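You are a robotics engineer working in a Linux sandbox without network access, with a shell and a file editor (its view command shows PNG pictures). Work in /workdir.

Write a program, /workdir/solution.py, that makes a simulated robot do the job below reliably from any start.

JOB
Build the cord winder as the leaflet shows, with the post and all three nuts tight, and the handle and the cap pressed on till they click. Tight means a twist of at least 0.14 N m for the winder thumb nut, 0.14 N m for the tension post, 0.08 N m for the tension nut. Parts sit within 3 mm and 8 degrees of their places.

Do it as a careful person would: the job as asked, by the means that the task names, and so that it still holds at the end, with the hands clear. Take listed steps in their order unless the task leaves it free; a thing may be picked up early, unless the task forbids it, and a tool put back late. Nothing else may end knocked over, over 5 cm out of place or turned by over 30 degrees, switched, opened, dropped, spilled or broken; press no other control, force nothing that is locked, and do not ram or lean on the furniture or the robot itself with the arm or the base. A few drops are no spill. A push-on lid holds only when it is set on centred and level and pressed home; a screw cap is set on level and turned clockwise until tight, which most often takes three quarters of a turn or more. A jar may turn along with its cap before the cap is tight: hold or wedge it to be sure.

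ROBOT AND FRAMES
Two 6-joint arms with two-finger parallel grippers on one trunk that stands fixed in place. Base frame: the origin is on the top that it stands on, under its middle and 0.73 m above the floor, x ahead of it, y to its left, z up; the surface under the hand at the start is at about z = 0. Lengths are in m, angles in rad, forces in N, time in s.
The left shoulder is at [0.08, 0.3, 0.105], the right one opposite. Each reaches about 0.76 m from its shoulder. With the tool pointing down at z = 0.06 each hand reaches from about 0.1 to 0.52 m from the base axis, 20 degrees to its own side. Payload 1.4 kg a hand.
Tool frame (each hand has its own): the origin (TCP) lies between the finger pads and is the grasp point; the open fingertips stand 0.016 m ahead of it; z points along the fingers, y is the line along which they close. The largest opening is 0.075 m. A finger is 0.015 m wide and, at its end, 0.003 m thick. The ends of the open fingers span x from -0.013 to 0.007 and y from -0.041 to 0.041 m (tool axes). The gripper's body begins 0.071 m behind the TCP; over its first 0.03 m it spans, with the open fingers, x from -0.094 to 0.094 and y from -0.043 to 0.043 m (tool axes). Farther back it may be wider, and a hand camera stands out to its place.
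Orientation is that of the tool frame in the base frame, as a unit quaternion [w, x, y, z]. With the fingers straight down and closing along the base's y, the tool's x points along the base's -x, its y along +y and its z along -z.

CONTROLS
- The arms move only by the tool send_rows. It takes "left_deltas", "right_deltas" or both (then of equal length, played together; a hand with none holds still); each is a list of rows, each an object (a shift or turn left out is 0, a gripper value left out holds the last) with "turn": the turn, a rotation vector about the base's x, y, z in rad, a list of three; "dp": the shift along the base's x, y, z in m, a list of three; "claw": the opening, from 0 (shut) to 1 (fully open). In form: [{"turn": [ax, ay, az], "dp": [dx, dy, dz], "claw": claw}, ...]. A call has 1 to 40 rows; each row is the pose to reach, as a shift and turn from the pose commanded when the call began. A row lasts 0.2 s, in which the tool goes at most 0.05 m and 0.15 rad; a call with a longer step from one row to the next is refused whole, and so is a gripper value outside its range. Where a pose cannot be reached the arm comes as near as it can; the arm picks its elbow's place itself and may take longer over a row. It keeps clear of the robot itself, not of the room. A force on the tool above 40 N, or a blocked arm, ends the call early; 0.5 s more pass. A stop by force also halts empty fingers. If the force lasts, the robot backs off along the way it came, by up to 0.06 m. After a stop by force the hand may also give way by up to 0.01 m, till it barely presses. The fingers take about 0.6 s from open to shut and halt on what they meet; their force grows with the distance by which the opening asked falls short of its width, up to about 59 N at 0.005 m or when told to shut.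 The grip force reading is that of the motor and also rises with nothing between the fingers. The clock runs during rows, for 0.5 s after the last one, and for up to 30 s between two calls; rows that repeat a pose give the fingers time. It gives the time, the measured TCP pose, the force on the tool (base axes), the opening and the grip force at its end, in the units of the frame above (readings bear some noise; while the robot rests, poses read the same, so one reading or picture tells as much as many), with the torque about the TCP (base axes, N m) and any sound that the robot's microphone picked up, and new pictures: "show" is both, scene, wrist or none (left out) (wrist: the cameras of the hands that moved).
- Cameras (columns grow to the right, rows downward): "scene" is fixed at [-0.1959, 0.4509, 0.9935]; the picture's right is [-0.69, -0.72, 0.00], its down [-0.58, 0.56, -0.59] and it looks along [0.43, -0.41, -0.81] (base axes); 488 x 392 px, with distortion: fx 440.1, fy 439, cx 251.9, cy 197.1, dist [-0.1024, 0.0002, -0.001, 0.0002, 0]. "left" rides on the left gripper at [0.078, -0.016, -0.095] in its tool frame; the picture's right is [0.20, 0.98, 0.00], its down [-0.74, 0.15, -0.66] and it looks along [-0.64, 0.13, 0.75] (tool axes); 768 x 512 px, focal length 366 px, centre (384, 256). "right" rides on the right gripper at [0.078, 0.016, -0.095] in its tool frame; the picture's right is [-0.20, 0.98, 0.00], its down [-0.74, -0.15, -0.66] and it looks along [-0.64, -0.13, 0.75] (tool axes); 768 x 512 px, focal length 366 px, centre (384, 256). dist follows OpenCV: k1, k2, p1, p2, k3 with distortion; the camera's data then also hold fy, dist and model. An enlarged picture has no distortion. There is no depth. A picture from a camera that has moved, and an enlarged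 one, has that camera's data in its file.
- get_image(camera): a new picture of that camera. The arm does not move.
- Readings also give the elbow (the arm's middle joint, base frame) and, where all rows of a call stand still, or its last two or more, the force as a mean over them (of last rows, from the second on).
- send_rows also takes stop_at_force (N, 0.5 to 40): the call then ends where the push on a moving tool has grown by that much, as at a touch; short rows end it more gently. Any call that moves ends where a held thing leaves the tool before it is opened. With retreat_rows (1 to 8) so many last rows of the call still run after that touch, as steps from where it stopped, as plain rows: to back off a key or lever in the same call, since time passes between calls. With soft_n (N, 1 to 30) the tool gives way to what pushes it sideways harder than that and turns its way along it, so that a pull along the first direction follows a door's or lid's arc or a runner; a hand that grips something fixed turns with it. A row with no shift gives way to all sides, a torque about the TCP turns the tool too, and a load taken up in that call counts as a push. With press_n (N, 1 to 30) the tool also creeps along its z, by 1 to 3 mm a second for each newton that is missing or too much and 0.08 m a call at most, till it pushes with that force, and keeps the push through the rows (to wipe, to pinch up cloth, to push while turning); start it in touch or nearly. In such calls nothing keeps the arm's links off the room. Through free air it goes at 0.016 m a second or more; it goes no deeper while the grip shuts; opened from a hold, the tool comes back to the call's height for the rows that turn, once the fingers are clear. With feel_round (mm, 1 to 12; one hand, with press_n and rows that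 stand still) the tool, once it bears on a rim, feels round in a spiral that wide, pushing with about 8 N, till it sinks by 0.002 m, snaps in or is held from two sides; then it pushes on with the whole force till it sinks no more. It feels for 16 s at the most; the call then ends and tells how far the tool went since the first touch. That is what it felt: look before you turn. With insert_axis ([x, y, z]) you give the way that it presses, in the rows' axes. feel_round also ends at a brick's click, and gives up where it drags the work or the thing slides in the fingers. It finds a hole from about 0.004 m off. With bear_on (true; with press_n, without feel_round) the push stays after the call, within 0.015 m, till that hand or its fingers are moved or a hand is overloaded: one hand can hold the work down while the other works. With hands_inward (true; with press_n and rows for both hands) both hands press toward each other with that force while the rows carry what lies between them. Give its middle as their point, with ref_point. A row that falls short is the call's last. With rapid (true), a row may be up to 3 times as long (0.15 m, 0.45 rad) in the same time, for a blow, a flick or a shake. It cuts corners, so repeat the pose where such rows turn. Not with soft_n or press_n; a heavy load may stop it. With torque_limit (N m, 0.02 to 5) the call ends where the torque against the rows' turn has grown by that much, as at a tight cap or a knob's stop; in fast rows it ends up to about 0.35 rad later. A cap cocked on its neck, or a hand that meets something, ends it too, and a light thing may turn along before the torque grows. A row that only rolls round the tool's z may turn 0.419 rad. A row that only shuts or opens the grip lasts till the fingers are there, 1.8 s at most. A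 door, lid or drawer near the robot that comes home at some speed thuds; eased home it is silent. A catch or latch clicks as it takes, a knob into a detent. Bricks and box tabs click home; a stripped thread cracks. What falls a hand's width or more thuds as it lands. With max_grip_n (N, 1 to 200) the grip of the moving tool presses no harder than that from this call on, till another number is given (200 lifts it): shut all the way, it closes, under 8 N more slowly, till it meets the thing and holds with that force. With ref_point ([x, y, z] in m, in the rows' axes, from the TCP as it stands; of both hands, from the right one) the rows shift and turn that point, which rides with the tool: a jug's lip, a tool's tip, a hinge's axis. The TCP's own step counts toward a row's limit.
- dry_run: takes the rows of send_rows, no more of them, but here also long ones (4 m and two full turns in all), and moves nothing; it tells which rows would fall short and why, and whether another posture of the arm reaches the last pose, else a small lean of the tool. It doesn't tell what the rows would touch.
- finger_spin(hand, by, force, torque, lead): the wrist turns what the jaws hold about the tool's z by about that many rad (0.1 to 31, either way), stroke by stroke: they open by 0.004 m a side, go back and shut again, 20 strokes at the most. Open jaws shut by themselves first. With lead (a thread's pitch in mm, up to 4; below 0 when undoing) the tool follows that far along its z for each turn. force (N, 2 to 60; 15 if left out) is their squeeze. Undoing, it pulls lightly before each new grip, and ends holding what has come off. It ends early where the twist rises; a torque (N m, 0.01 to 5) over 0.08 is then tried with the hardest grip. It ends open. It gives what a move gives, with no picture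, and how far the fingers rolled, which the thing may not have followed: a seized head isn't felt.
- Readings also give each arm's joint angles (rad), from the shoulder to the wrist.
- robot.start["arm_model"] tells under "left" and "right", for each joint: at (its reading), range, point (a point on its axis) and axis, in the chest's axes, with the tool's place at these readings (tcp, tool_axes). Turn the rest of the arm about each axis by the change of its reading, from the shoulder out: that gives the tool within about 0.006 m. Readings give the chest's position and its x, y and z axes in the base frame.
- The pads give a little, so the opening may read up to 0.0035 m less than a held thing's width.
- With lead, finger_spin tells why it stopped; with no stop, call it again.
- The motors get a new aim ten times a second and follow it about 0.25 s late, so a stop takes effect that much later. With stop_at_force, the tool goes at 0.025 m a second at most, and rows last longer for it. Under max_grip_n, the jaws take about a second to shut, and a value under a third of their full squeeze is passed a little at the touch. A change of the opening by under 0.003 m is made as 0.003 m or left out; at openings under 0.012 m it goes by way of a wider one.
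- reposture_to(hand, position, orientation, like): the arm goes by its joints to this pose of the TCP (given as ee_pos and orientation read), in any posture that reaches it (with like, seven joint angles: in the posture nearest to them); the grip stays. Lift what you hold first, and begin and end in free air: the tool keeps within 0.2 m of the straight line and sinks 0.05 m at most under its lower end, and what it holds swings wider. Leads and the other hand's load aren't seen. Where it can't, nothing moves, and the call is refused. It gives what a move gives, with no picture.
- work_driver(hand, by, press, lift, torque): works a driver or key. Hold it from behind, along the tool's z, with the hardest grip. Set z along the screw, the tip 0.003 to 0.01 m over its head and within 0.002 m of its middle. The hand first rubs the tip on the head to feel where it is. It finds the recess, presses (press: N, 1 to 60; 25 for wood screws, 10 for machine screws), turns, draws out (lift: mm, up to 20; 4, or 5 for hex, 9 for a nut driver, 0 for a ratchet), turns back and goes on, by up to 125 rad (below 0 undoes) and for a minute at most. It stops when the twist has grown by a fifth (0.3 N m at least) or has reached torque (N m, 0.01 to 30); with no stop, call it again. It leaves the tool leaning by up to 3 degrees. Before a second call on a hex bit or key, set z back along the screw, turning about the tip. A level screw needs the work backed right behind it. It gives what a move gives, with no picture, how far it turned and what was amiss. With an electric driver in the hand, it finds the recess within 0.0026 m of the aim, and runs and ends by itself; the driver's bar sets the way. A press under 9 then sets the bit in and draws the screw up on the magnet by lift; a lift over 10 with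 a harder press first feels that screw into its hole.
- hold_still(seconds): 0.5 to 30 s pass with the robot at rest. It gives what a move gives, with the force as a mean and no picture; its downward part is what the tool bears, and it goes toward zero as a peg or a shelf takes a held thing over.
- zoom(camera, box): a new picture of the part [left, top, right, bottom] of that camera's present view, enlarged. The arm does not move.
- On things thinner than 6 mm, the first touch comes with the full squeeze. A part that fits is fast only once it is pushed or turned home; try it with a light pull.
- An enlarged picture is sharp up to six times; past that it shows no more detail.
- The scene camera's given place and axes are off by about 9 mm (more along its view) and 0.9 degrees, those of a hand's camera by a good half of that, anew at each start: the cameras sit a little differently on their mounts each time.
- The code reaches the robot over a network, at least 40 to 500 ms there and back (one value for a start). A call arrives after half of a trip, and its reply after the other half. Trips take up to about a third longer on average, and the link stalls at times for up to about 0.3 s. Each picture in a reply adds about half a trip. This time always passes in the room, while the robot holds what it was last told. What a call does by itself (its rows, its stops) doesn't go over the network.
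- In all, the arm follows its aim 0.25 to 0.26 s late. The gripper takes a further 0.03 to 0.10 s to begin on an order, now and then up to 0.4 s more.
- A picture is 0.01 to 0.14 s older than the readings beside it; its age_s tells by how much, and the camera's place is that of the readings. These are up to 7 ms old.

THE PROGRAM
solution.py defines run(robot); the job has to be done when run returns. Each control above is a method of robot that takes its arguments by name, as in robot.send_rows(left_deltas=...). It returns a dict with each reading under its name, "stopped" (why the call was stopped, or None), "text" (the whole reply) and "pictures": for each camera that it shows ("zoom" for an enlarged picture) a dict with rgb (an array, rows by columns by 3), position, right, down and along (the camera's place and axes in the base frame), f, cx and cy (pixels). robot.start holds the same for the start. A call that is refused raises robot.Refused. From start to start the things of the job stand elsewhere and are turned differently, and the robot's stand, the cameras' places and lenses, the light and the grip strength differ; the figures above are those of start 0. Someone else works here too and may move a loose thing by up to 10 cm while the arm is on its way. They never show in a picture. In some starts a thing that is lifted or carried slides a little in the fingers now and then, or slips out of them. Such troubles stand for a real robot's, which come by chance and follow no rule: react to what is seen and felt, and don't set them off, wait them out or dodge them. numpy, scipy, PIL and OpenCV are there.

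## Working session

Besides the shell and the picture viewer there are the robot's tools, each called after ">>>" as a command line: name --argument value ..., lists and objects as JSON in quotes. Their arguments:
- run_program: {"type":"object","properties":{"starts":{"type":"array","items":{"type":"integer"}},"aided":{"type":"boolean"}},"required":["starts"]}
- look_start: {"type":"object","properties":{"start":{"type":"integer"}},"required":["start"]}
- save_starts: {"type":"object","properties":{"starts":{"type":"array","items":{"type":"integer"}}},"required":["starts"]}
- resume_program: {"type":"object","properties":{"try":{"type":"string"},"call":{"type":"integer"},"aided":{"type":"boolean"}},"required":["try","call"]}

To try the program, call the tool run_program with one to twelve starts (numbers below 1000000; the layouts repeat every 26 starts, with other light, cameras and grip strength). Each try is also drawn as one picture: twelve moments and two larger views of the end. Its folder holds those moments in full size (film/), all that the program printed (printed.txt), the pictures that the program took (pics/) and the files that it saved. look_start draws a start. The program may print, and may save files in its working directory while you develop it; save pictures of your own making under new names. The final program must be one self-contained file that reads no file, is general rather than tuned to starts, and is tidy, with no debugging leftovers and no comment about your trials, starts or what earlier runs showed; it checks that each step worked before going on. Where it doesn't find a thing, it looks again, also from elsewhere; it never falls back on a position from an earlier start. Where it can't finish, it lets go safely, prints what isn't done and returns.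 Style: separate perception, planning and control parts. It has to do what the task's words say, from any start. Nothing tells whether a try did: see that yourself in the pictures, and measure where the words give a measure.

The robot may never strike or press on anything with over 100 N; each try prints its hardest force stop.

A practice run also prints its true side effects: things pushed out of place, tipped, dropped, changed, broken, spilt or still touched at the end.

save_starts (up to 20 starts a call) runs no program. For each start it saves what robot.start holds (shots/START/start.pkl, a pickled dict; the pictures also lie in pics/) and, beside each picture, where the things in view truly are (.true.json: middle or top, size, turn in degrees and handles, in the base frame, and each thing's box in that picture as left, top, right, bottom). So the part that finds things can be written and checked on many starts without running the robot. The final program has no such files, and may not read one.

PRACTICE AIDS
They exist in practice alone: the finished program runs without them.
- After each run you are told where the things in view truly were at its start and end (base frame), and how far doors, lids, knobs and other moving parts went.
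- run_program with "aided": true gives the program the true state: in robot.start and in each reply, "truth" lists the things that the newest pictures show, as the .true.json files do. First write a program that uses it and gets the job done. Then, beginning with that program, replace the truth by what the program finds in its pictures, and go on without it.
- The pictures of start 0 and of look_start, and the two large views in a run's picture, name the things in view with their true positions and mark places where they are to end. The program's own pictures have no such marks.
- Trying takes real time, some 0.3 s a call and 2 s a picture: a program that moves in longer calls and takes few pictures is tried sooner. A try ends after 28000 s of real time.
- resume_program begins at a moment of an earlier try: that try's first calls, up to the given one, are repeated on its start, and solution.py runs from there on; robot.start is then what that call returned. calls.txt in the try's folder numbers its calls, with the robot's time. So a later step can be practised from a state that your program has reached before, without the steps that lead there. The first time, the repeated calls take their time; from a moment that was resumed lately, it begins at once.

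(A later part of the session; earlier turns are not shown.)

>>> run_program --starts '[0,1,2,3,4,5,6,7,8,9]' --aided true

```text
start 0: the program ran to its end; ended at 4595 s after 1885 calls; force stops 0; side effects: none; picture: runs/014_start0/film.png
truly, at the start (base frame, m): crank wheel middle [0.36, 0.375, 0.031], turned 93.0 degrees; idler gear middle [0.113, 0.041, 0.01], turned -129.0 degrees; reel pinion middle [0.378, -0.035, 0.035], turned 163.0 degrees; drive flange middle [0.37, -0.268, 0.006], turned -70.0 degrees; tension disc middle [0.254, -0.345, 0.02], turned -90.0 degrees; tension disc middle [0.254, -0.41, 0.023], turned -90.0 degrees; cord guide middle [0.37, -0.472, 0.041], turned -90.0 degrees; idler cap middle [0.297, 0.078, 0.006], turned -105.0 degrees; crank handle middle [0.137, 0.191, 0.009], turned -176.0 degrees; winder thumb nut middle [0.432, -0.392, 0.007], turned 179.0 degrees; tension post middle [0.192, -0.563, 0.009], turned -130.0 degrees; tension nut middle [0.19, -0.183, 0.007], turned 134.0 degrees; winder parts board middle [0.295, -0.398, 0.013], turned -90.0 degrees; cord winder leaflet middle [0.541, -0.149, 0.133], turned -86.0 degrees; cord cone middle [0.6, -0.43, 0.083], turned -90.0 degrees; cord cone middle [0.59, -0.545, 0.083], turned -90.0 degrees
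truly, at the end (base frame, m): 
Not done: lower tension disc, upper tension disc, tension spring, cord guide, tension nut
cpu 906 mem 241

start 1: the program ran to its end; ended at 2158 s after 1146 calls; force stops 0; side effects: none; picture: runs/014_start1/film.png
truly, at the start (base frame, m): crank wheel middle [0.102, -0.07, 0.031], turned 89.0 degrees; idler gear middle [0.333, 0.093, 0.01], turned 161.0 degrees; reel pinion middle [0.206, -0.173, 0.035], turned -104.0 degrees; drive flange middle [0.312, 0.058, 0.013], turned -89.0 degrees; top flange middle [0.346, -0.311, 0.006], turned 0.0 degrees; tension disc middle [0.494, -0.276, 0.02], turned -45.0 degrees; tension disc middle [0.54, -0.322, 0.023], turned -45.0 degrees; tension spring middle [0.564, -0.107, 0.007], turned 134.0 degrees; cord guide middle [0.666, -0.284, 0.041], turned -45.0 degrees; winder thumb nut middle [0.442, -0.408, 0.007], turned 175.0 degrees; idler cap middle [0.155, 0.051, 0.006], turned -141.0 degrees; crank handle middle [0.188, 0.127, 0.009], turned -146.0 degrees; winder thumb nut middle [0.247, -0.227, 0.007], turned 170.0 degrees; tension post middle [0.695, -0.231, 0.009], turned -49.0 degrees; tension nut middle [0.679, -0.129, 0.007], turned -86.0 degrees; winder parts board middle [0.56, -0.285, 0.013], turned -45.0 degrees
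truly, at the end (base frame, m): crank wheel middle [0.279, -0.025, 0.047], turned -42.0 degrees; idler gear middle [0.329, -0.075, 0.026], turned -150.0 degrees; reel pinion middle [0.358, -0.103, 0.051], turned -91.0 degrees; drive flange middle [0.358, -0.103, 0.036], turned 141.0 degrees; reel core middle [0.358, -0.103, 0.058], turned 47.0 degrees; top flange middle [0.358, -0.103, 0.08], turned 73.0 degrees; tension disc middle [0.402, -0.147, 0.049], turned -123.0 degrees; tension disc middle [0.402, -0.147, 0.054], turned 3.0 degrees; tension spring middle [0.402, -0.147, 0.059], turned 130.0 degrees; cord guide middle [0.433, -0.178, 0.031], turned -45.0 degrees; winder thumb nut middle [0.358, -0.103, 0.094], turned -95.0 degrees; idler cap middle [0.329, -0.075, 0.042], turned -113.0 degrees; crank handle middle [0.25, 0.001, 0.072], turned 84.0 degrees; winder thumb nut middle [0.286, -0.032, 0.062], turned 173.0 degrees; tension post middle [0.402, -0.147, 0.041], turned -146.0 degrees; tension nut middle [0.402, -0.147, 0.073], turned -16.0 degrees
The cord winder is built.
cpu 224 mem 220

start 2: the program ran to its end; ended at 2312 s after 1169 calls; force stops 0; side effects: none; picture: runs/014_start2/film.png
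truly, at the start (base frame, m): crank wheel middle [0.219, -0.128, 0.031], turned 126.0 degrees; idler gear middle [0.153, 0.041, 0.01], turned 90.0 degrees; reel pinion middle [0.249, 0.091, 0.035], turned -19.0 degrees; drive flange middle [0.316, -0.272, 0.006], turned -110.0 degrees; reel core middle [0.31, -0.174, 0.022], turned -77.0 degrees; top flange middle [0.357, -0.512, 0.006], turned 11.0 degrees; tension disc middle [0.494, -0.276, 0.02], turned -45.0 degrees; tension disc middle [0.54, -0.322, 0.023], turned -45.0 degrees; tension spring middle [0.41, -0.155, 0.021], turned -19.0 degrees; cord guide middle [0.666, -0.284, 0.041], turned -45.0 degrees; winder thumb nut middle [0.617, -0.454, 0.007], turned -46.0 degrees; idler cap middle [0.1, -0.005, 0.006], turned -77.0 degrees; crank handle middle [0.085, -0.071, 0.009], turned -133.0 degrees; winder thumb nut middle [0.348, -0.332, 0.007], turned -28.0 degrees; tension post middle [0.714, -0.215, 0.009], turned -142.0 degrees; tension nut middle [0.532, -0.515, 0.007], turned 51.0 degrees
truly, at the end (base frame, m): crank wheel middle [0.279, -0.024, 0.047], turned -43.0 degrees; idler gear middle [0.329, -0.075, 0.026], turned 139.0 degrees; reel pinion middle [0.358, -0.103, 0.051], turned -35.0 degrees; drive flange middle [0.357, -0.103, 0.036], turned -151.0 degrees; reel core middle [0.357, -0.103, 0.058], turned -65.0 degrees; top flange middle [0.357, -0.103, 0.08], turned 153.0 degrees; tension disc middle [0.401, -0.147, 0.049], turned -44.0 degrees; tension disc middle [0.402, -0.147, 0.054], turned -2.0 degrees; tension spring middle [0.366, -0.124, 0.021], turned -6.0 degrees; cord guide middle [0.666, -0.284, 0.041], turned -45.0 degrees; winder thumb nut middle [0.286, -0.032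, 0.062], turned 17.0 degrees; idler cap middle [0.329, -0.075, 0.042], turned -48.0 degrees; crank handle middle [0.25, 0.003, 0.072], turned 60.0 degrees; winder thumb nut middle [0.358, -0.103, 0.094], turned -15.0 degrees; tension post middle [0.402, -0.147, 0.041], turned -92.0 degrees; tension nut middle [0.532, -0.515, 0.007], turned 51.0 degrees
Not done: tension spring, cord guide, tension nut
cpu 304 mem 217

start 3: the program ran to its end; ended at 496 s after 253 calls; force stops 0; side effects: cw cap is still touched; picture: runs/014_start3/film.png
truly, at the start (base frame, m): crank wheel middle [0.103, 0.128, 0.031], turned 107.0 degrees; idler gear middle [0.173, -0.13, 0.01], turned 106.0 degrees; reel pinion middle [0.295, -0.032, 0.035], turned 18.0 degrees; drive flange middle [0.293, -0.38, 0.006], turned 142.0 degrees; reel core middle [0.504, -0.306, 0.022], turned 123.0 degrees; top flange middle [0.412, -0.577, 0.006], turned 71.0 degrees; tension disc middle [0.494, -0.418, 0.02], turned -45.0 degrees; tension disc middle [0.54, -0.464, 0.023], turned -45.0 degrees; cord guide middle [0.666, -0.426, 0.041], turned -45.0 degrees; winder thumb nut middle [0.168, -0.294, 0.007], turned -103.0 degrees; crank handle middle [0.16, -0.224, 0.009], turned -92.0 degrees; winder thumb nut middle [0.305, -0.3, 0.007], turned -148.0 degrees; tension post middle [0.454, -0.434, 0.021], turned -2.0 degrees; tension nut middle [0.635, -0.274, 0.007], turned 155.0 degrees; cord winder leaflet middle [0.528, -0.032, 0.133], turned -45.0 degrees; winder parts board middle [0.56, -0.426, 0.013], turned -45.0 degrees
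truly, at the end (base frame, m): crank wheel middle [0.278, -0.166, 0.047], turned -41.0 degrees; idler gear middle [0.33, -0.216, 0.026], turned 159.0 degrees; reel pinion middle [0.357, -0.245, 0.051], turned -14.0 degrees; drive flange middle [0.293, -0.38, 0.006], turned 142.0 degrees; reel core middle [0.504, -0.306, 0.022], turned 123.0 degrees; top flange middle [0.412, -0.577, 0.006], turned 71.0 degrees; tension disc middle [0.494, -0.418, 0.02], turned -45.0 degrees; tension disc middle [0.54, -0.464, 0.023], turned -45.0 degrees; tension spring middle [0.565, -0.296, 0.019], turned 165.0 degrees; cord guide middle [0.666, -0.426, 0.041], turned -45.0 degrees; winder thumb nut middle [0.168, -0.294, 0.007], turned -103.0 degrees; idler cap middle [-0.05, -0.182, 0.146], turned -168.0 degrees; crank handle middle [0.249, -0.141, 0.072], turned -92.0 degrees; winder thumb nut middle [0.305, -0.3, 0.007], turned -148.0 degrees; tension post middle [0.454, -0.434, 0.021], turned -2.0 degrees; tension nut middle [0.635, -0.274, 0.007], turned 155.0 degrees
Not done: idler cap, thumb nut on the crank wheel, drive flange, reel core, top flange, thumb nut on the reel, tension post, lower tension disc, upper tension disc, tension spring, cord guide, tension nut
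cpu 107 mem 217

start 4: the program ran to its end; ended at 844 s after 475 calls; force stops 0; side effects: none; picture: runs/014_start4/film.png
truly, at the start (base frame, m): crank wheel middle [0.252, 0.383, 0.031], turned 65.0 degrees; idler gear middle [0.439, 0.475, 0.01], turned 138.0 degrees; reel pinion middle [0.137, 0.162, 0.035], turned -167.0 degrees; drive flange middle [0.25, 0.145, 0.021], turned 152.0 degrees; reel core middle [0.128, 0.082, 0.022], turned 178.0 degrees; top flange middle [0.257, -0.285, 0.006], turned 102.0 degrees; tension disc middle [0.254, -0.095, 0.02], turned -90.0 degrees; tension disc middle [0.254, -0.16, 0.023], turned -90.0 degrees; tension spring middle [0.424, -0.102, 0.007], turned 77.0 degrees; cord guide middle [0.37, -0.222, 0.041], turned -90.0 degrees; winder thumb nut middle [0.409, -0.021, 0.007], turned -179.0 degrees; crank handle middle [0.346, 0.441, 0.009], turned -169.0 degrees; winder thumb nut middle [0.111, -0.004, 0.007], turned -37.0 degrees; tension post middle [0.124, -0.228, 0.009], turned -87.0 degrees; tension nut middle [0.121, -0.179, 0.007], turned 168.0 degrees; cord winder leaflet middle [0.545, 0.158, 0.133], turned -87.0 degrees
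truly, at the end (base frame, m): crank wheel middle [0.282, 0.236, 0.047], turned -101.0 degrees; idler gear middle [0.28, 0.164, 0.026], turned -159.0 degrees; reel pinion middle [0.28, 0.124, 0.051], turned 135.0 degrees; drive flange middle [0.265, 0.528, 0.006], turned 88.0 degrees; reel core middle [0.128, 0.082, 0.022], turned 178.0 degrees; top flange middle [0.257, -0.285, 0.006], turned 102.0 degrees; tension disc middle [0.254, -0.16, 0.023], turned -90.0 degrees; tension spring middle [0.424, -0.102, 0.007], turned 77.0 degrees; cord guide middle [0.37, -0.222, 0.041], turned -90.0 degrees; winder thumb nut middle [0.409, -0.021, 0.007], turned -179.0 degrees; idler cap middle [0.215, 0.269, 0.006], turned -74.0 degrees; crank handle middle [0.289, 0.275, 0.072], turned -146.0 degrees; winder thumb nut middle [0.111, -0.004, 0.007], turned -37.0 degrees; tension post middle [0.124, -0.228, 0.009], turned -87.0 degrees; tension nut middle [0.121, -0.179, 0.007], turned 168.0 degrees; winder parts board middle [0.295, -0.148, 0.013], turned -90.0 degrees
Not done: idler cap, thumb nut on the crank wheel, drive flange, reel core, top flange, thumb nut on the reel, tension post, lower tension disc, upper tension disc, tension spring, cord guide, tension nut
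cpu 132 mem 242

start 5: the program ran to its end; ended at 347 s after 139 calls; force stops 0; side effects: none; picture: runs/014_start5/film.png
truly, at the start (base frame, m): crank wheel middle [0.508, 0.08, 0.031], turned -153.0 degrees; idler gear middle [0.093, -0.112, 0.01], turned -144.0 degrees; reel pinion middle [0.225, -0.123, 0.035], turned 146.0 degrees; drive flange middle [0.418, -0.695, 0.006], turned -14.0 degrees; reel core middle [0.5, -0.67, 0.022], turned 164.0 degrees; top flange middle [0.406, -0.446, 0.014], turned -125.0 degrees; tension disc middle [0.304, -0.495, 0.02], turned -90.0 degrees; tension disc middle [0.304, -0.56, 0.023], turned -90.0 degrees; cord guide middle [0.42, -0.622, 0.041], turned -90.0 degrees; winder thumb nut middle [0.41, -0.53, 0.019], turned 37.0 degrees; idler cap middle [0.189, 0.04, 0.006], turned -4.0 degrees; crank handle middle [0.291, -0.033, 0.009], turned 56.0 degrees; winder thumb nut middle [0.244, -0.493, 0.019], turned -133.0 degrees; tension post middle [0.326, -0.312, 0.023], turned 105.0 degrees; tension nut middle [0.338, -0.679, 0.007], turned -118.0 degrees; winder parts board middle [0.345, -0.548, 0.013], turned -90.0 degrees
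truly, at the end (base frame, m): idler gear middle [0.093, -0.112, 0.01], turned -144.0 degrees; reel pinion middle [0.225, -0.123, 0.035], turned 146.0 degrees; drive flange middle [0.418, -0.695, 0.006], turned -14.0 degrees; reel core middle [0.5, -0.67, 0.022], turned 164.0 degrees; top flange middle [0.406, -0.446, 0.014], turned -125.0 degrees; tension disc middle [0.304, -0.495, 0.02], turned -90.0 degrees; tension disc middle [0.304, -0.56, 0.023], turned -90.0 degrees; cord guide middle [0.42, -0.622, 0.041], turned -90.0 degrees; winder thumb nut middle [0.41, -0.53, 0.019], turned 37.0 degrees; idler cap middle [0.189, 0.04, 0.006], turned -4.0 degrees; crank handle middle [0.291, -0.033, 0.009], turned 56.0 degrees; winder thumb nut middle [0.244, -0.493, 0.019], turned -133.0 degrees; tension nut middle [0.338, -0.679, 0.007], turned -118.0 degrees
Giving up, as a move of the left arm was refused: row 1 steps farther than a row can; nothing moved
Not done: reel pinion, idler gear, crank wheel, crank handle, idler cap, thumb nut on the crank wheel, drive flange, reel core, top flange, thumb nut on the reel, tension post, lower tension disc, upper tension disc, tension spring, cord guide, tension nut
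cpu 101 mem 209

start 6: the program ran to its end; ended at 531 s after 310 calls; force stops 0; side effects: none; picture: runs/014_start6/film.png
truly, at the start (base frame, m): crank wheel middle [0.058, 0.137, 0.031], turned 179.0 degrees; idler gear middle [0.163, 0.036, 0.01], turned 123.0 degrees; reel pinion middle [0.25, 0.203, 0.035], turned -5.0 degrees; drive flange middle [0.435, -0.124, 0.02], turned -148.0 degrees; reel core middle [0.396, -0.04, 0.022], turned -11.0 degrees; tension disc middle [0.494, -0.276, 0.02], turned -45.0 degrees; tension disc middle [0.54, -0.322, 0.023], turned -45.0 degrees; cord guide middle [0.666, -0.284, 0.041], turned -45.0 degrees; winder thumb nut middle [0.54, -0.474, 0.007], turned 80.0 degrees; idler cap middle [0.231, 0.104, 0.006], turned -1.0 degrees; crank handle middle [0.233, -0.066, 0.009], turned 154.0 degrees; winder thumb nut middle [0.689, -0.359, 0.007], turned -27.0 degrees; tension post middle [0.4, -0.251, 0.009], turned -157.0 degrees; tension nut middle [0.178, -0.191, 0.007], turned -156.0 degrees; winder parts board middle [0.56, -0.285, 0.013], turned -45.0 degrees; cord winder leaflet middle [0.526, 0.103, 0.133], turned -41.0 degrees
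truly, at the end (base frame, m): crank wheel middle [0.28, -0.024, 0.047], turned -51.0 degrees; idler gear middle [0.329, -0.075, 0.026], turned 154.0 degrees; reel pinion middle [0.358, -0.103, 0.051], turned -60.0 degrees; drive flange middle [0.336, -0.359, 0.006], turned 179.0 degrees; reel core middle [0.396, -0.04, 0.022], turned -11.0 degrees; top flange middle [0.641, -0.484, 0.006], turned -5.0 degrees; tension disc middle [0.494, -0.276, 0.02], turned -45.0 degrees; tension disc middle [0.54, -0.322, 0.023], turned -45.0 degrees; tension spring middle [0.59, -0.169, 0.019], turned 13.0 degrees; cord guide middle [0.666, -0.284, 0.041], turned -45.0 degrees; winder thumb nut middle [0.54, -0.474, 0.007], turned 80.0 degrees; idler cap middle [0.231, 0.104, 0.006], turned -1.0 degrees; crank handle middle [0.2, -0.024, 0.009], turned 119.0 degrees; winder thumb nut middle [0.689, -0.359, 0.007], turned -27.0 degrees; tension post middle [0.4, -0.251, 0.009], turned -157.0 degrees; tension nut middle [0.178, -0.191, 0.007], turned -156.0 degrees
Not done: crank handle, idler cap, thumb nut on the crank wheel, drive flange, reel core, top flange, thumb nut on the reel, tension post, lower tension disc, upper tension disc, tension spring, cord guide, tension nut
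cpu 107 mem 217

start 7: the program ran to its end; ended at 2582 s after 1287 calls; force stops 0; side effects: none; picture: runs/014_start7/film.png
truly, at the start (base frame, m): crank wheel middle [0.446, -0.05, 0.031], turned -137.0 degrees; idler gear middle [0.161, 0.059, 0.01], turned -82.0 degrees; reel pinion middle [0.314, 0.075, 0.035], turned 172.0 degrees; drive flange middle [0.523, -0.459, 0.006], turned -98.0 degrees; reel core middle [0.569, -0.177, 0.022], turned 73.0 degrees; top flange middle [0.395, -0.249, 0.006], turned 95.0 degrees; tension disc middle [0.527, -0.292, 0.02], turned -53.0 degrees; tension disc middle [0.566, -0.344, 0.023], turned -53.0 degrees; tension spring middle [0.38, -0.327, 0.007], turned 138.0 degrees; cord guide middle [0.696, -0.323, 0.041], turned -53.0 degrees; winder thumb nut middle [0.491, -0.116, 0.007], turned 173.0 degrees; idler cap middle [0.266, 0.103, 0.006], turned -155.0 degrees; crank handle middle [0.119, 0.122, 0.009], turned -63.0 degrees; winder thumb nut middle [0.34, -0.299, 0.007], turned 158.0 degrees; tension post middle [0.391, -0.128, 0.023], turned 27.0 degrees; tension nut middle [0.266, -0.15, 0.007], turned -62.0 degrees
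truly, at the end (base frame, m): crank wheel middle [0.278, -0.025, 0.047], turned -37.0 degrees; idler gear middle [0.329, -0.075, 0.026], turned -50.0 degrees; reel pinion middle [0.357, -0.103, 0.051], turned -169.0 degrees; drive flange middle [0.357, -0.103, 0.036], turned -106.0 degrees; reel core middle [0.358, -0.103, 0.058], turned 111.0 degrees; top flange middle [0.358, -0.103, 0.08], turned 104.0 degrees; tension disc middle [0.401, -0.147, 0.049], turned -58.0 degrees; tension disc middle [0.402, -0.147, 0.054], turned -10.0 degrees; tension spring middle [0.402, -0.147, 0.059], turned -166.0 degrees; cord guide middle [0.433, -0.178, 0.031], turned -44.0 degrees; winder thumb nut middle [0.358, -0.103, 0.094], turned -155.0 degrees; idler cap middle [0.329, -0.075, 0.042], turned -126.0 degrees; crank handle middle [0.247, -0.001, 0.072], turned 60.0 degrees; tension post middle [0.402, -0.147, 0.041], turned -72.0 degrees; tension nut middle [0.402, -0.147, 0.073], turned -20.0 degrees; cord winder leaflet middle [0.538, 0.097, 0.133], turned -44.0 degrees
The cord winder is built.
cpu 137 mem 227

start 8: the program ran to its end; ended at 3066 s after 1782 calls; force stops 0; side effects: none; picture: runs/014_start8/film.png
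truly, at the start (base frame, m): crank wheel middle [0.196, 0.145, 0.031], turned -91.0 degrees; idler gear middle [0.443, 0.298, 0.01], turned 120.0 degrees; reel pinion middle [0.442, 0.171, 0.035], turned -73.0 degrees; drive flange middle [0.238, -0.147, 0.017], turned 169.0 degrees; reel core middle [0.367, 0.213, 0.036], turned 112.0 degrees; top flange middle [0.448, 0.093, 0.006], turned 120.0 degrees; cord guide middle [0.415, -0.26, 0.041], turned -99.0 degrees; winder thumb nut middle [0.154, -0.161, 0.007], turned 40.0 degrees; idler cap middle [0.152, 0.236, 0.006], turned -44.0 degrees; crank handle middle [0.358, 0.427, 0.009], turned -55.0 degrees; winder thumb nut middle [0.387, -0.312, 0.01], turned 165.0 degrees; tension post middle [0.434, -0.306, 0.009], turned -107.0 degrees; tension nut middle [0.112, 0.118, 0.007], turned -38.0 degrees; winder parts board middle [0.353, -0.174, 0.013], turned -99.0 degrees; cord cone middle [0.64, -0.295, 0.083], turned -90.0 degrees; cord winder leaflet middle [0.61, 0.132, 0.133], turned -88.0 degrees
truly, at the end (base frame, m): crank wheel middle [0.33, 0.235, 0.047], turned -90.0 degrees; idler gear middle [0.33, 0.165, 0.026], turned -173.0 degrees; reel pinion middle [0.33, 0.124, 0.051], turned -83.0 degrees; drive flange middle [0.33, 0.124, 0.036], turned -140.0 degrees; reel core middle [0.33, 0.124, 0.058], turned 74.0 degrees; top flange middle [0.33, 0.125, 0.08], turned 124.0 degrees; tension disc middle [0.33, 0.062, 0.049], turned -46.0 degrees; tension disc middle [0.348, 0.076, 0.016], turned -39.0 degrees; tension spring middle [0.409, 0.0, 0.007], turned 45.0 degrees; cord guide middle [0.415, -0.26, 0.041], turned -99.0 degrees; winder thumb nut middle [0.33, 0.225, 0.062], turned 100.0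 degrees; idler cap middle [0.33, 0.165, 0.042], turned 21.0 degrees; crank handle middle [0.33, 0.275, 0.072], turned -129.0 degrees; winder thumb nut middle [0.33, 0.124, 0.094], turned 71.0 degrees; tension post middle [0.33, 0.062, 0.041], turned -138.0 degrees; tension nut middle [0.112, 0.118, 0.007], turned -38.0 degrees
Not done: upper tension disc, tension spring, cord guide, tension nut
cpu 1933 mem 223

start 9: the program ran to its end; ended at 2093 s after 1158 calls; force stops 0; side effects: cw spring is still touched; cw spring does not stay where it was left; picture: runs/014_start9/film.png
truly, at the start (base frame, m): crank wheel middle [0.323, 0.26, 0.031], turned -113.0 degrees; idler gear middle [0.167, 0.113, 0.01], turned -22.0 degrees; reel pinion middle [0.108, -0.06, 0.035], turned -118.0 degrees; drive flange middle [0.167, -0.236, 0.006], turned -87.0 degrees; reel core middle [0.198, -0.578, 0.017], turned 83.0 degrees; top flange middle [0.481, -0.416, 0.006], turned -31.0 degrees; tension disc middle [0.211, -0.384, 0.02], turned -95.0 degrees; tension disc middle [0.205, -0.449, 0.023], turned -95.0 degrees; cord guide middle [0.314, -0.521, 0.041], turned -95.0 degrees; idler cap middle [0.277, 0.147, 0.006], turned 147.0 degrees; crank handle middle [0.329, 0.111, 0.009], turned 13.0 degrees; winder thumb nut middle [0.347, -0.092, 0.007], turned -128.0 degrees; tension post middle [0.356, -0.132, 0.009], turned 37.0 degrees; tension nut middle [0.281, -0.146, 0.021], turned -95.0 degrees; cord winder leaflet middle [0.551, -0.123, 0.133], turned -92.0 degrees; winder parts board middle [0.247, -0.44, 0.013], turned -95.0 degrees
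truly, at the end (base frame, m): crank wheel middle [0.288, -0.031, 0.047], turned 140.0 degrees; idler gear middle [0.28, -0.085, 0.026], turned 157.0 degrees; reel pinion middle [0.28, -0.126, 0.051], turned -68.0 degrees; drive flange middle [0.28, -0.126, 0.036], turned 116.0 degrees; reel core middle [0.279, -0.126, 0.058], turned -13.0 degrees; top flange middle [0.28, -0.126, 0.08], turned 151.0 degrees; tension disc middle [0.28, -0.188, 0.054], turned 10.0 degrees; tension spring middle [0.227, -0.258, 0.092], turned 19.0 degrees; cord guide middle [0.314, -0.521, 0.041], turned -95.0 degrees; winder thumb nut middle [0.28, -0.025, 0.062], turned -54.0 degrees; idler cap middle [0.28, -0.085, 0.042], turned 37.0 degrees; crank handle middle [0.319, -0.057, 0.072], turned 170.0 degrees; winder thumb nut middle [0.28, -0.126, 0.094], turned -95.0 degrees; tension post middle [0.28, -0.188, 0.041], turned -65.0 degrees; tension nut middle [0.37, -0.287, 0.007], turned -124.0 degrees; winder parts board middle [0.246, -0.44, 0.013], turned -95.0 degrees
Not done: tension spring, cord guide, tension nut
cpu 225 mem 227
```

```bash
cd /workdir; for s in 0 1 2 3 4 5 6 7 8 9; do echo "== $s"; grep "PRINT\|CRASH" runs/014_start$s/log.txt | cut -c1-130 | uniq -c -f1 | head -24; done
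```

```text
== 0
      1  255 PRINT Trying again, as the fingers met something over the crank wheel
      1  554 PRINT Trying again, as the drive flange does not go down
      2  598 PRINT Trying again, as the right arm cannot reach that far
      1 1108 PRINT Trying again, as the tension disc cannot be found
      1 1164 PRINT Trying again, as a move of the left arm was refused: row 10 steps farther than a row can; nothing moved
      3 1269 PRINT Trying again, as the tension disc cannot be found
      1 1568 PRINT Trying again, as the fingers met something over the tension disc
      1 1672 PRINT Trying again, as the fingers did not close on the tension disc
      1 1782 PRINT Trying again, as the fingers met something over the tension disc
      8 1868 PRINT Trying again, as there is no free way for the right arm
      1 1885 PRINT Not done: lower tension disc, upper tension disc, tension spring, cord guide, tension nut
== 1
      3  637 PRINT Trying again, as the right arm cannot reach that far
      1 1146 PRINT The cord winder is built.
== 2
      1  103 PRINT Trying again, as the tension spring is not where it was
      1  643 PRINT Trying again, as the drive flange does not go down
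      1  694 PRINT Trying again, as the right arm was stopped: stopped in row 8 (right hand): the held thing left the tool; the commanded 
      2 1056 PRINT Trying again, as there is no free way for the left arm
      1 1102 PRINT Trying again, as a move of the left arm was refused: row 7 steps farther than a row can; nothing moved
     13 1143 PRINT Trying again, as there is no free way for the left arm
      1 1169 PRINT Not done: tension spring, cord guide, tension nut
== 3
     16  247 PRINT Trying again, as there is no free way for the right arm
      1  253 PRINT Not done: idler cap, thumb nut on the crank wheel, drive flange, reel core, top flange, thumb nut on the reel, tension 
== 4
      1  316 PRINT Trying again, as the fingers met something over the idler cap
      1  335 PRINT Trying again, as the fingers did not close on the idler cap
     10  353 PRINT Trying again, as the fingers met something over the idler cap
      1  475 PRINT Not done: idler cap, thumb nut on the crank wheel, drive flange, reel core, top flange, thumb nut on the reel, tension 
== 5
      1  134 PRINT Giving up, as a move of the left arm was refused: row 1 steps farther than a row can; nothing moved
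      1  139 PRINT Not done: reel pinion, idler gear, crank wheel, crank handle, idler cap, thumb nut on the crank wheel, drive flange, re
== 6
     12  268 PRINT Trying again, as no camera can be brought near enough
      1  310 PRINT Not done: crank handle, idler cap, thumb nut on the crank wheel, drive flange, reel core, top flange, thumb nut on the 
== 7
      1  520 PRINT Trying again, as the drive flange does not go down
      1  539 PRINT Trying again, as the right arm cannot reach that far
      1 1103 PRINT Trying again, as the cord guide does not go on
      1 1287 PRINT The cord winder is built.
== 8
      4  245 PRINT Trying again, as the fingers met something over the crank wheel
      1  382 PRINT Trying again, as the crank wheel does not go down
      1  463 PRINT Trying again, as the fingers met something over the idler cap
      1  477 PRINT Trying again, as the fingers did not close on the idler cap
      2  490 PRINT Trying again, as the fingers met something over the idler cap
      1  681 PRINT Trying again, as the right arm was stopped: stopped in row 4 (right hand): the held thing left the tool; the commanded 
      2  728 PRINT Trying again, as the left arm cannot reach that far
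      2  844 PRINT Trying again, as the reel core does not go down
      1  976 PRINT Trying again, as the top flange does not go down
      1 1490 PRINT Trying again, as the lower tension disc does not go on
     11 1718 PRINT Trying again, as the tension disc cannot be taken as it lies
      1 1782 PRINT Not done: upper tension disc, tension spring, cord guide, tension nut
== 9
      1  315 PRINT Trying again, as the thumb nut is not where it was
      1  482 PRINT Trying again, as the drive flange does not go down
      1 1127 PRINT Trying again, as the tension spring is not where it was
     14 1155 PRINT Trying again, as there is no free way for the right arm
      1 1158 PRINT Not done: tension spring, cord guide, tension nut
```

```bash
cd /workdir; cat src/g_planning.py
```

```text
# ======================================================================================
# Planning: free space, routes, grasps and places
# ======================================================================================

LEANS = np.array([0, 8, 16, 24, 30, 33, 36, 40, 45, 50, 56, -8, -16, -24, -32, -37, -41, -45, -52]) * DEG
CLEAR_SIGHT = unit([0, -0.38, 1])  # in a hand camera's axes: midway between the fingertips and the picture's edge


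class Room:
    """The table and everything that is known to stand on it."""

    HORIZON = 30 * MM

    def __init__(self, things=()):
        self.things = list(things)

    def without(self, *things):
        return Room(thing for thing in self.things if thing not in things)

    def gaps(self, centres, radii, horizon):
        """The gap between each sphere and the nearest thing, as far as a horizon."""
        gaps, radii = np.full(len(centres), horizon), np.broadcast_to(radii, len(centres))
        squares = np.einsum("ij,ij->i", centres, centres)
        for thing in self.things:
            middle, reach = thing.middle, thing.mesh.size + horizon
            near = np.flatnonzero(squares - 2 * np.einsum("ij,j->i", centres, middle) + middle @ middle < (radii + reach) ** 2)
            if len(near):
                distances = thing.mesh.distance(apply(inv(thing.pose), centres[near])) - radii[near]
                gaps[near] = np.minimum(gaps[near], distances)
        return gaps

    def gaps_of(self, spheres):
        """For each set of spheres (x, y, z, radius), the least gap to a thing."""
        return self.gaps(spheres[..., :3].reshape(-1, 3), spheres[..., 3].ravel(), self.HORIZON).reshape(spheres.shape[:-1]).min(-1)

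    def clearance(self, spheres):
        """The same, counting the table too."""
        return np.minimum(self.gaps_of(spheres), (spheres[..., 2] - spheres[..., 3]).min(-1))


def placed_spheres(poses, spheres):
    centres = apply_each(poses, spheres[:, :3])
    return np.concatenate([centres, np.broadcast_to(spheres[:, 3:], (*centres.shape[:-1], 1))], -1)


def backed_off(hand, lift, draw=0.0):
    """A hand's pose raised by lift and drawn back along its fingers."""
    return shifted(hand, lift * EZ - draw * hand[..., :3, 2])


class Body:
    """One arm in the room, with its fingers at some gap and perhaps a load, given as spheres in the hand's frame."""

    LEVERS = np.array([0.45, 0.45, 0.4, 0.25, 0.2, 0.14])
    HIGH = np.array([-0.2, 0.12, -0.12, 0.0])
    MARGIN, JOINT_MARGIN = 16 * MM, 0.04

    def __init__(self, arm, room, gap, load=None):
        self.arm, self.room = arm, room
        self.spheres = hand_spheres(gap) if load is None else np.vstack([hand_spheres(gap), load])

    def clearance(self, q):
        links = self.arm.links(q)
        spheres = [placed_spheres(links[..., i, :, :], group) for i, group in ARM_SPHERES.items()]
        return self.room.clearance(np.concatenate([*spheres, placed_spheres(self.arm.hand(q), self.spheres)], -2))

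    def reaches(self, q):
        return self.arm.kinematics.margin(q) > self.JOINT_MARGIN

    def approach_cost(self, hands, lift, draw=0.0, needed=0.0):
        """What it costs to come to each of the hand's poses, along the fingers by draw and then down by lift.

        It is infinite where it cannot be done."""
        way = [backed_off(hands, height) for height in (0, *np.arange(6 * MM, lift, 12 * MM), lift)]
        way += [backed_off(hands, lift, share * draw) for share in (0.5, 1) if draw]
        q = self.arm.solve(np.stack(way, 1))
        margins = self.arm.kinematics.margin(q).min(1)
        costs, able = np.full(len(hands), np.inf), margins > self.JOINT_MARGIN
        if able.any():
            able[able] = self.clearance(q[able, 0]) > needed
        if able.any():
            gaps = self.clearance(q[able, 1:]).min(1)
            tight = np.maximum(1 - gaps / (7 * MM), 0)
            costs[able] = np.where(gaps > needed, 0.1 / margins[able] + 4 * tight ** 2, np.inf)
        return costs

    def length(self, path):
        return np.linalg.norm(np.diff(path, axis=0) * self.LEVERS, axis=1).sum()

    def is_free(self, a, b, ends, growth=0.15):
        """Whether the joints can run straight from a to b; near some ends the gap may be as small as it is there."""
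        q = np.linspace(a, b, int(self.length([a, b]) / (12 * MM)) + 2)
        needed = np.full(len(q), self.MARGIN)
        for end, gap in ends:
            needed = np.minimum(needed, gap - 1.5 * MM + growth * np.linalg.norm((q - end) * self.LEVERS, axis=1))
        return (self.clearance(q) >= needed).all()

    def ways_out(self, q, ends):
        """Free ways from q: straight up, and from there on toward the folded pose. Their tops join the ends."""
        ways, rise, here = [], [q], [(q, self.clearance(q))]
        for lift in (0, 25, 50, 75, 110):
            top = self.arm.solve(shifted(self.arm.hand(q), lift * MM * EZ)) if lift else q
            if lift and not (self.reaches(top) and self.is_free(q, top, here, 0.0)):
                break
            rise = [q, top] if lift else rise
            ways.append(rise)
            ends.append((top, self.clearance(top)))
            for share in (0.35, 0.7, 1.0):
                folded = top + share * np.r_[0, self.HIGH - top[1:5], 0]
                if not self.is_free(top, folded, ends):
                    break
                ways.append([*rise, folded])
        return ways

    def route(self, start, goal):
        """Joint angles to pass through, the goal included, or None."""
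        ends = [(q, self.clearance(q)) for q in (start, goal)]
        if self.is_free(start, goal, ends):
            return [goal]
        outs, ins = (self.ways_out(q, ends) for q in (start, goal))
        pairs = sorted(((a, b) for a in outs for b in ins),
                       key=lambda pair: self.length([*pair[0], *pair[1][::-1]]) + 0.03 * (len(pair[0]) + len(pair[1])))
        for a, b in pairs[:30] + pairs[30::4]:
            if self.is_free(a[-1], b[-1], ends):
                return [*a[1:], *b[::-1]]
        random = np.random.default_rng(0)
        for _ in range(150):
            a, b = (ways[random.integers(len(ways))] for ways in (outs, ins))
            via = (a[-1] + b[-1]) / 2 + random.normal(0, [0.3, 0.3, 0.3, 0.4, 0.5, 1.0])
            if self.reaches(via) and self.is_free(a[-1], via, ends) and self.is_free(via, b[-1], ends):
                return [*a[1:], via, *b[::-1]]
        return None


class Grasp:
    """A pose of the hand in a part's frame, and the width of the part between the fingers."""

    PAD, THIN = np.array([0, 0, 10 * MM]), 6 * MM
    ROOM_TO_TAKE, ROOM_TO_LEAVE, OVER_GROUND = (13 * MM, 7 * MM), 6 * MM, 1.5 * MM

    def __init__(self, kind, hand, width, cost=0.0):
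        self.kind, self.hand, self.width, self.cost = kind, hand, width, cost

    @property
    def lean(self):
        """The angle between the fingers and the part's downward axis."""
        return np.pi - tilt_of(self.hand)

    @property
    def span(self):
        """The gap that open fingers need; more than the width where they stand askew to the part."""
        return self.width + 22 * MM * (abs(self.hand[2, 1]) > 0.2)

    @property
    def load(self):
        return placed_spheres(inv(self.hand), self.kind.skin)

    @property
    def key(self):
        """The same for grasps that differ only by a turn that the part allows."""
        rows = self.hand[:3] if self.kind.sides else self.hand[2]
        return (self.width, *np.round(rows * [15, 15, 15, 300]).ravel())

    def closed(self, hand=None):
        """The grasp once the fingers, from this or another pose, have brought the part's axis midway between them."""
        hand = self.hand if hand is None else hand
        pad = apply(hand, self.PAD)
        hand = turned(hand, swing_between(hand[:3, 1], hand[:3, 1] * [1, 1, 0]), pad)
        return Grasp(self.kind, shifted(hand, -(pad @ hand[:3, 1]) * hand[:3, 1]), self.width, self.cost)


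def closing_directions(part, waist, awkward):
    R = part.pose[:3, :3]
    if part.kind.sides:
        directions = [R @ heading(angle * DEG) for angle in part.kind.sides[waist]]
        return [d for d in directions if abs(d[2]) < 0.5]
    level = np.cross(R[:, 2], EZ)
    if np.linalg.norm(level) > 0.55:
        rolls = [0, 18, -18, 30, -30, 42, -42][:7 if part.kind.waists[waist, 0] < Grasp.THIN / 2 else 3]
        variants = lattice([0, 30, -30], rolls) * DEG if awkward else [(0, 0)]
        return [rot(skew * EZ) @ rot(roll * R[:, 2]) @ unit(sign * level) for sign in (1, -1) for skew, roll in variants]
    directions = [unit(np.cross(R[:, 2], heading(angle))) for angle in full_circle(24)]
    return [d for d in directions if abs(d[2]) < 0.3]


def grasps_of(part, ground=0.0, awkward=False):
    """The ways in which the fingers fit round a part as it lies over a ground; the awkward ones turn it as they close."""
    kind, T, grasps = part.kind, part.pose, []
    back, rise = inv(T), T[2, 2]
    for waist, (radius, low, high) in enumerate(kind.waists):
        if 2 * radius < Grasp.THIN and not awkward:
            continue
        heights = [low + 6 * MM] if rise > 0.8 else [high - 6 * MM] if rise < -0.8 else np.linspace(low + 5 * MM, high - 3 * MM, 3)
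        if kind.reversible and abs(rise) < 0.8:
            heights = [*heights[::2], *(kind.height - heights[::2])]
        for closing in closing_directions(part, waist, awkward):
            down = -T[:3, 2] * np.sign(rise) if abs(rise) > 0.8 else unit(closing * closing[2] - EZ)
            for lean in LEANS:
                along = rot(closing * lean) @ down
                R = np.c_[np.cross(closing, along), closing, along]
                for height in heights:
                    hand = back @ pose(apply(T, height * EZ) - R @ Grasp.PAD, R)
                    if rise > 0.6:
                        hand = shifted(hand, max(low - apply(hand, FINGER_TIP)[:, 2].min(), 0) * EZ)
                    lowest = apply(T @ hand, FINGER_TIP)[:, 2].min() - abs(closing[2]) * (radius + 8 * MM)
                    hand = shifted(hand, max(ground + Grasp.OVER_GROUND - lowest, 0) * back[:3, 2])
                    cost = 2.0 * waist + (lean / (50 * DEG)) ** 2 + 6 * abs(closing[2]) + 4 * abs(hand[2, 1])
                    grasps.append(Grasp(kind, hand, 2 * radius, cost))
    return grasps


def room_below(part, grasp, gap, ground):
    """How far open fingers could sink from a grasp before they meet the ground or a ledge of the part."""
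    tips = apply(part.pose @ grasp.hand, np.vstack([FINGER_TIP + sign * (gap / 2 + 1.5 * MM) * EY for sign in (1, -1)]))
    depths = [depth for depth in np.arange(0, 6, 0.5) * MM if part.mesh.distance(apply(inv(part.pose), tips - depth * EZ)).min() < 0]
    return min([tips[:, 2].min() - ground, *depths])


class Taking:
    """A grasp that an arm can come down on, with the gap to which it opens."""

    LIFT, DRAW = 15 * MM, 23 * MM

    def __init__(self, arm, grasp, gap, cost):
        self.arm, self.grasp, self.gap, self.cost = arm, grasp, gap, cost


def takings_of(arm, room, part, grasps):
    """The grasps that the arm can make, the cheapest first."""
    found, others = [], room.without(part)
    for span in {grasp.span for grasp in grasps}:
        waiting = [grasp for grasp in grasps if grasp.span == span]
        for extra, spare in enumerate(Grasp.ROOM_TO_TAKE):
            if not waiting:
                break
            gap = min(span + spare, FULL_OPENING)
            hands = part.pose @ np.array([grasp.hand for grasp in waiting])
            costs = Body(arm, others, gap).approach_cost(hands, Taking.LIFT, Taking.DRAW)
            for i in np.flatnonzero(costs < np.inf):
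                touches = part.mesh.distance(apply(waiting[i].hand, hand_spheres(gap)[:, :3])).min() < 1.5 * MM
                if touches or others.clearance(placed_spheres(hands[i], hand_spheres(waiting[i].width))) < -MM:
                    costs[i] = np.inf
            found += [Taking(arm, g, gap, g.cost + cost + 1.5 * extra) for g, cost in zip(waiting, costs) if cost < np.inf]
            waiting = [g for g, cost in zip(waiting, costs) if cost > 2]
    return sorted(found, key=lambda taking: taking.cost)


def shove_along(arm, room, part, ground, way):
    """The place behind a part, as a Taking, from which the shut fingers can slide it along a way; or None."""
    leans, rolls = lattice([0, 14, 26, 35, 42, 47, 52], np.arange(-105, 106, 15)).T * DEG
    hands = upright(0, 0, 0, azimuth(part.middle - arm.kinematics.origin)) @ hinged(twist(EY), -leans) @ hinged(twist(EZ), rolls)
    hands = hands @ pose(rotation=Kinematics.TOOL[:3, :3])
    spheres, forward = hand_spheres(0.0), unit(way)
    tips = placed_spheres(hands, spheres[spheres[:, 2] > 14 * MM])
    hands[:, :3, 3] = [*part.middle[:2], ground + Grasp.OVER_GROUND] - np.c_[tips[..., :2].mean(1), (tips[..., 2] - tips[..., 3]).min(1)]
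    for _ in range(40):
        hands[Room([part]).gaps_of(placed_spheres(hands, spheres)) < 4 * MM, :3, 3] -= 2.5 * MM * forward
    costs = Body(arm, room, 0.0).approach_cost(hands, Taking.LIFT, Taking.DRAW) + 3 * leans + 1 - np.abs(hands[:, :3, 1] @ forward)
    body = Body(arm, room.without(part), 0.0)
    for i in np.argsort(costs)[:np.isfinite(costs).sum()]:
        q = arm.solve(np.array([shifted(hands[i], share * way) for share in np.linspace(0, 1.1, 12)]))
        if body.reaches(q).all() and body.clearance(q).min() > -0.5 * MM:
            return Taking(arm, Grasp(part.kind, inv(part.pose) @ hands[i], 0.0), 0.0, costs[i])
    return None


class Goal:
    """Poses in which a part may be left, each with a cost, and the lift from which it has to come down on them."""

    def __init__(self, poses, costs, lift):
        self.poses, self.costs, self.lift = poses, np.broadcast_to(costs, len(poses)), lift

    def best(self, arm, room, grasp, needed=0.0):
        """The cost and the pose of the best way to leave a part so held, with a gap that is needed to other things."""
        hands = self.poses @ grasp.hand
        leans = np.pi - tilt_of(hands)
        costs = np.where(leans < 65 * DEG, self.costs + 2 * (leans / (50 * DEG)) ** 2, np.inf)
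        body, least, best = Body(arm, room, grasp.width + Grasp.ROOM_TO_LEAVE), np.inf, None
        for batch in np.array_split(np.argsort(costs), len(costs) // 60 + 1):
            batch = batch[costs[batch] < least]
            if len(batch):
                totals = costs[batch] + body.approach_cost(hands[batch], self.lift, needed=needed)
                if totals.min() < least:
                    least, best = totals.min(), self.poses[batch[totals.argmin()]]
        return least, best


def strains_at(arms, spots):
    """How hard it is for each of the arms to work at each of the spots."""
    return np.array([((np.linalg.norm((spots - arm.kinematics.origin)[:, :2], axis=1) - 0.31) / 0.14) ** 4 for arm in arms])


def ways_to_ease(room, arms, part):
    """The level shifts by which a part is free to slide to a roomier or nearer place, the best first."""
    ways = np.array([[0, 0, 0], *(length * MM * heading(angle) for angle in full_circle(24) for length in (25, 45, 65, 85))])
    poses = np.array([[shifted(part.pose, share * way) for share in np.linspace(0, 1, 12)] for way in ways])
    gaps = room.gaps_of(placed_spheres(poses, part.kind.skin))
    rolling = (1 - np.abs(unit(ways) @ part.pose[:3, 2])) * (abs(part.pose[2, 2]) < 0.5)
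    around = room.gaps(part.middle + ways, 0.0, 70 * MM)
    costs = strains_at(arms, part.middle + ways).min(0) + 10 * (1 - around / (70 * MM)) ** 2
    good = (gaps.min(1) > min(gaps[0, 0], 2 * MM) - 1.5 * MM) & (costs < costs[0] - 0.5)
    return ways[good][np.argsort((costs + 2 * rolling)[good])]


def free_spots(room, ground, arms, part, count=8):
    """Roomy places within the outline of ground points that one of the arms reaches with ease, and their costs."""
    faces = ConvexHull(ground[:, :2]).equations
    spots = lattice(np.arange(0.1, 0.62, 0.02), np.arange(-0.56, 0.57, 0.02), [8 * MM])
    spots = spots[(spots[:, :2] @ faces[:, :2].T + faces[:, 2]).max(1) < 0]
    gaps = room.gaps(spots, np.linalg.norm(part.mesh.vertices[:, :2], axis=1).max(), 70 * MM)
    costs = np.where(gaps > 14 * MM, (1 - gaps / (70 * MM)) ** 2 * 6, np.inf) + np.linalg.norm(spots - part.middle, axis=1)
    strains = strains_at(arms, spots)
    costs, chosen = costs + np.min(strains, 0), []
    ranks = costs + 2.0 * (np.max(strains, 0) > 1.5)
    while len(chosen) < count and ranks.min() < 14:
        chosen.append((spots[ranks.argmin()] * [1, 1, 0], costs[ranks.argmin()]))
        distances = np.linalg.norm(spots - spots[ranks.argmin()], axis=1)
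        ranks = np.where(distances < 0.05, np.inf, ranks + 1.5 * (distances < 0.15))
    return chosen


class Layover:
    """Places on the table where a part can be left, no further from upright than it is, each with a cost."""

    TURNS, LIFT = hinged(twist(EZ), full_circle(12)), 35 * MM

    def __init__(self, part, spots, shaky=False):
        self.kind = kind = part.kind
        most = max(tilt_of(part.pose), min(tilt_of(rest) for rest in kind.rests if not self.is_shaky(rest))) + 25 * DEG
        self.rests = [self.settled(kind, rest) for rest in kind.rests if tilt_of(rest) < most and (shaky or not self.is_shaky(rest))]
        self.places = np.array([shifted(self.TURNS, spot) for spot, _ in spots]).reshape(-1, 4, 4)
        self.costs = [np.repeat([cost + 12 * self.is_shaky(rest) for _, cost in spots], len(self.TURNS)) for rest in self.rests]

    def is_shaky(self, rest):
        return not self.kind.stands and abs(rest[2, 2]) > 0.9

    @staticmethod
    def settled(kind, T):
        """The pose on the table with its middle over the origin and, if the part is round, its axis leaning toward x."""
        if not kind.sides:
            T = turned(T, -azimuth(T[:3, 2]) * EZ)
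        return kind.grounded(shifted(T, -apply(T, kind.mesh.centre)), 0.0)

    def look_ahead(self, rooms, goal_for):
        """Add to each place what it costs to take the part on from there; rooms holds the room of each arm."""
        for rest, costs in zip(self.rests, self.costs):
            grasps = {grasp.key: grasp for grasp in grasps_of(Thing(self.kind.mesh, rest, self.kind))}.values()
            grasps = [g for g in grasps if Room().clearance(placed_spheres(rest @ g.hand, hand_spheres(g.width))) > MM]
            onward = np.full(len(costs), np.inf)
            for arm, room in rooms.items():
                ways = [(g.cost + goal_for(g).best(arm, room, g)[0], g) for g in grasps]
                for cost, g in sorted((way for way in ways if way[0] < np.inf), key=lambda way: way[0])[:10]:
                    body = Body(arm, room, min(g.width + Grasp.ROOM_TO_TAKE[0], FULL_OPENING))
                    onward = np.minimum(onward, cost + body.approach_cost(self.places @ rest @ g.hand, Taking.LIFT, Taking.DRAW, MM))
            onward = onward.reshape(-1, len(self.TURNS))
            if abs(rest[2, 2]) > 0.98 and not self.kind.sides:
                onward[:] = onward.min(1, keepdims=True)
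            costs += (onward + sum(np.isinf(np.roll(onward, step, 1)) for step in (1, -1))).ravel()
        return self

    def goal_for(self, grasp):
        """The poses for a part so held: in a rest, or so near it that it drops into it."""
        kind, closing, poses, totals = self.kind, grasp.hand[:3, 1], [np.eye(4)[None]], [[np.inf]]
        for rest, costs in zip(self.rests, self.costs):
            tilts = [tilt_of(rest), np.pi - tilt_of(rest)][:1 + kind.reversible]
            downs = [-rest[2, :3]] if kind.sides else [rot(unit(closing * [1, 1, 0]) * sign * tilt) @ -EZ for tilt in tilts
                                                       for sign in ((1, -1) if np.sin(tilt) > 0.1 else (1,))]
            for down in downs:
                lean = angle_between(down, grasp.hand[:3, 2])
                slacks = (0, 4, -4, 8, -8) if lean > 35 * DEG and not self.is_shaky(rest) else (0,)
                for slack in slacks if abs(down @ closing) < 0.2 and lean < 60 * DEG else ():
                    T = pose(rotation=rot(swing_between(rot(closing * slack * DEG) @ down, -EZ)))
                    if angle_between(T[:3, :3] @ grasp.hand[:3, 2], -EZ) < min(lean + 1e-3, 54 * DEG):
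                        poses.append(self.places @ self.settled(kind, T))
                        totals.append(costs + (slack / 5) ** 2)
        return Goal(np.concatenate(poses), np.concatenate(totals), self.LIFT)


def plan_transfer(rooms, takings, goal_for):
    """The cheapest of the takings, counting the way to leave the part; goal_for gives the Goal for a grasp."""
    best, least, known = None, np.inf, {}
    for taking in takings:
        if taking.cost >= least:
            break
        held = taking.grasp.closed()
        key = taking.arm.side, held.key
        if key not in known:
            known[key] = goal_for(held).best(taking.arm, rooms[taking.arm], held)[0]
        if taking.cost + known[key] < least:
            best, least = taking, taking.cost + known[key]
    return least, best


def plan_fetching(rooms, part, takings, goal_for, spots):
    """The first move on the way to a goal: a taking, and the layover on the table that it leads to, if one is needed."""
    plans, layover = [], None
    for moves in range(1, 5):
        cost, taking = plan_transfer(rooms, takings, goal_for)
        plans.append((cost + 2 * moves, taking, layover))
        if min(plan[0] for plan in plans) < 7 + 6 * moves or not takings or not spots or moves == 4:
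            break
        layover = Layover(part, spots, shaky=True).look_ahead(rooms, goal_for)
        goal_for = layover.goal_for
    return min(plans, key=lambda plan: plan[0])


def random_postures(arm, count=20000):
    """Joint angles with the hand well over the table and its camera looking down."""
    low, high = [-2.0, -0.7, -0.6, -1.7, -0.9, -1.95], [2.0, 0.9, 0.8, -0.08, 0.9, 1.95]
    q = np.random.default_rng(1).uniform(low, high, (count, 6))
    hands = np.concatenate([arm.hand(batch) for batch in np.array_split(q, 20)])
    return q[(hands[:, 2, 3] > 0.09) & (hands[:, 2, 3] < 0.42) & ((hands @ arm.mount)[:, 2, 2] < -0.45)]


def sharpness(view, q, points):
    """For each posture and point, the pixels to a millimetre of table; zero where the hand's camera would not see it."""
    cameras = view.arm.camera(q)
    seen = apply_each(inv(cameras), points)
    pixels = view.picture.project(seen)
    u, v = np.clip(pixels, 0, view.picture.bounds[1]).astype(int).transpose(2, 0, 1)
    clear = view.picture.contains(pixels, 20) & (seen[..., 2] > 0.05) & ~view.hand_mask(view.picture, 16)[v, u]
    distances = np.linalg.norm(seen, axis=-1)
    steepness = (cameras[:, None, 2, 3] - points[:, 2]) / distances
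    return clear * (steepness > 0.45) * view.picture.f * MM / distances * np.sqrt(np.abs(steepness))


def viewing_postures(body, start, point, radius, avoid=(), axis=None):
    """Joint angles that give a near, slanting and unhindered view of a point, the best first.

    avoid: directions not to look from. axis: a level direction along which to look, if it can be done."""
    arm = body.arm
    lean, side, roll, distances = lattice([-0.5, -0.25, 0, 0.25, 0.5, 0.8], [-0.6, -0.3, 0, 0.3, 0.6], np.linspace(-1.9, 1.9, 9),
                                          [0.19, 0.23, 0.28, 0.35]).T
    hands = upright(*point, azimuth(point - arm.kinematics.origin)) @ hinged(twist(EY), -lean) @ hinged(twist(EX), side)
    hands = hands @ hinged(twist(EZ), roll) @ pose(rotation=Kinematics.TOOL[:3, :3])
    targets = apply(arm.mount, CLEAR_SIGHT * distances[:, None])
    hands[:, :3, 3] -= np.einsum("nij,nj->ni", hands[:, :3, :3], targets)
    q = arm.solve(hands)
    able = body.reaches(q) & (hands[:, 2, 3] > 0.08)
    q, distances, directions = q[able], distances[able], unit((hands[able] @ arm.mount)[:, :3, 3] - point)
    costs = (np.arccos(directions[:, 2]) / (38 * DEG) - 1) ** 2 * 3 + 8 * np.abs(distances - 4.2 * radius)
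    costs += np.linalg.norm((q - start) * Body.LEVERS, axis=1)
    for direction in avoid:
        costs += 4 * np.maximum(directions @ direction - 0.5, 0)
    if axis is not None:
        costs += 8 * np.maximum(0.55 - np.abs(directions @ axis), 0)
    lines = point + directions[:, None] * np.linspace(radius + 12 * MM, 0.17, 12)[:, None]
    gaps = body.room.gaps(lines.reshape(-1, 3), 0.0, Room.HORIZON).reshape(-1, 12).min(1)
    return q[np.argsort(costs + 3 * np.maximum(1 - gaps / min(radius, 15 * MM), 0))]


def screwing_arcs(body, hand, axis, needed):
    """The unbroken ranges of turns about a vertical axis through which the hand can go, each as lowest and highest."""
    turns = np.arange(-6.3, 6.3, 0.05)
    q = body.arm.solve(hinged(twist(EZ, axis), turns) @ hand)
    free = body.arm.kinematics.margin(q) > 0.08
    free[free] = body.clearance(q[free]) > needed
    return [(turns[span][0], turns[span][-1]) for span, in ndimage.find_objects(ndimage.label(free)[0])]


def arc_nearest(arcs, least=40 * DEG):
    """Of the arcs that are not shorter than least, the one nearest to no turn at all, or None."""
    return min((arc for arc in arcs if arc[1] - arc[0] > least), key=lambda arc: max(arc[0], -arc[1]), default=None)


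def first_reachable(body, start, postures, tries=12):
    """The route to the first of the postures that is clear of everything and can be got to, or None."""
    for batch in np.array_split(postures, len(postures) // 60 + 1):
        for q in batch[body.clearance(batch) > Body.MARGIN + 4 * MM] if len(batch) else ():
            route, tries = body.route(start, q), tries - 1
            if route or not tries:
                return route
    return None
```

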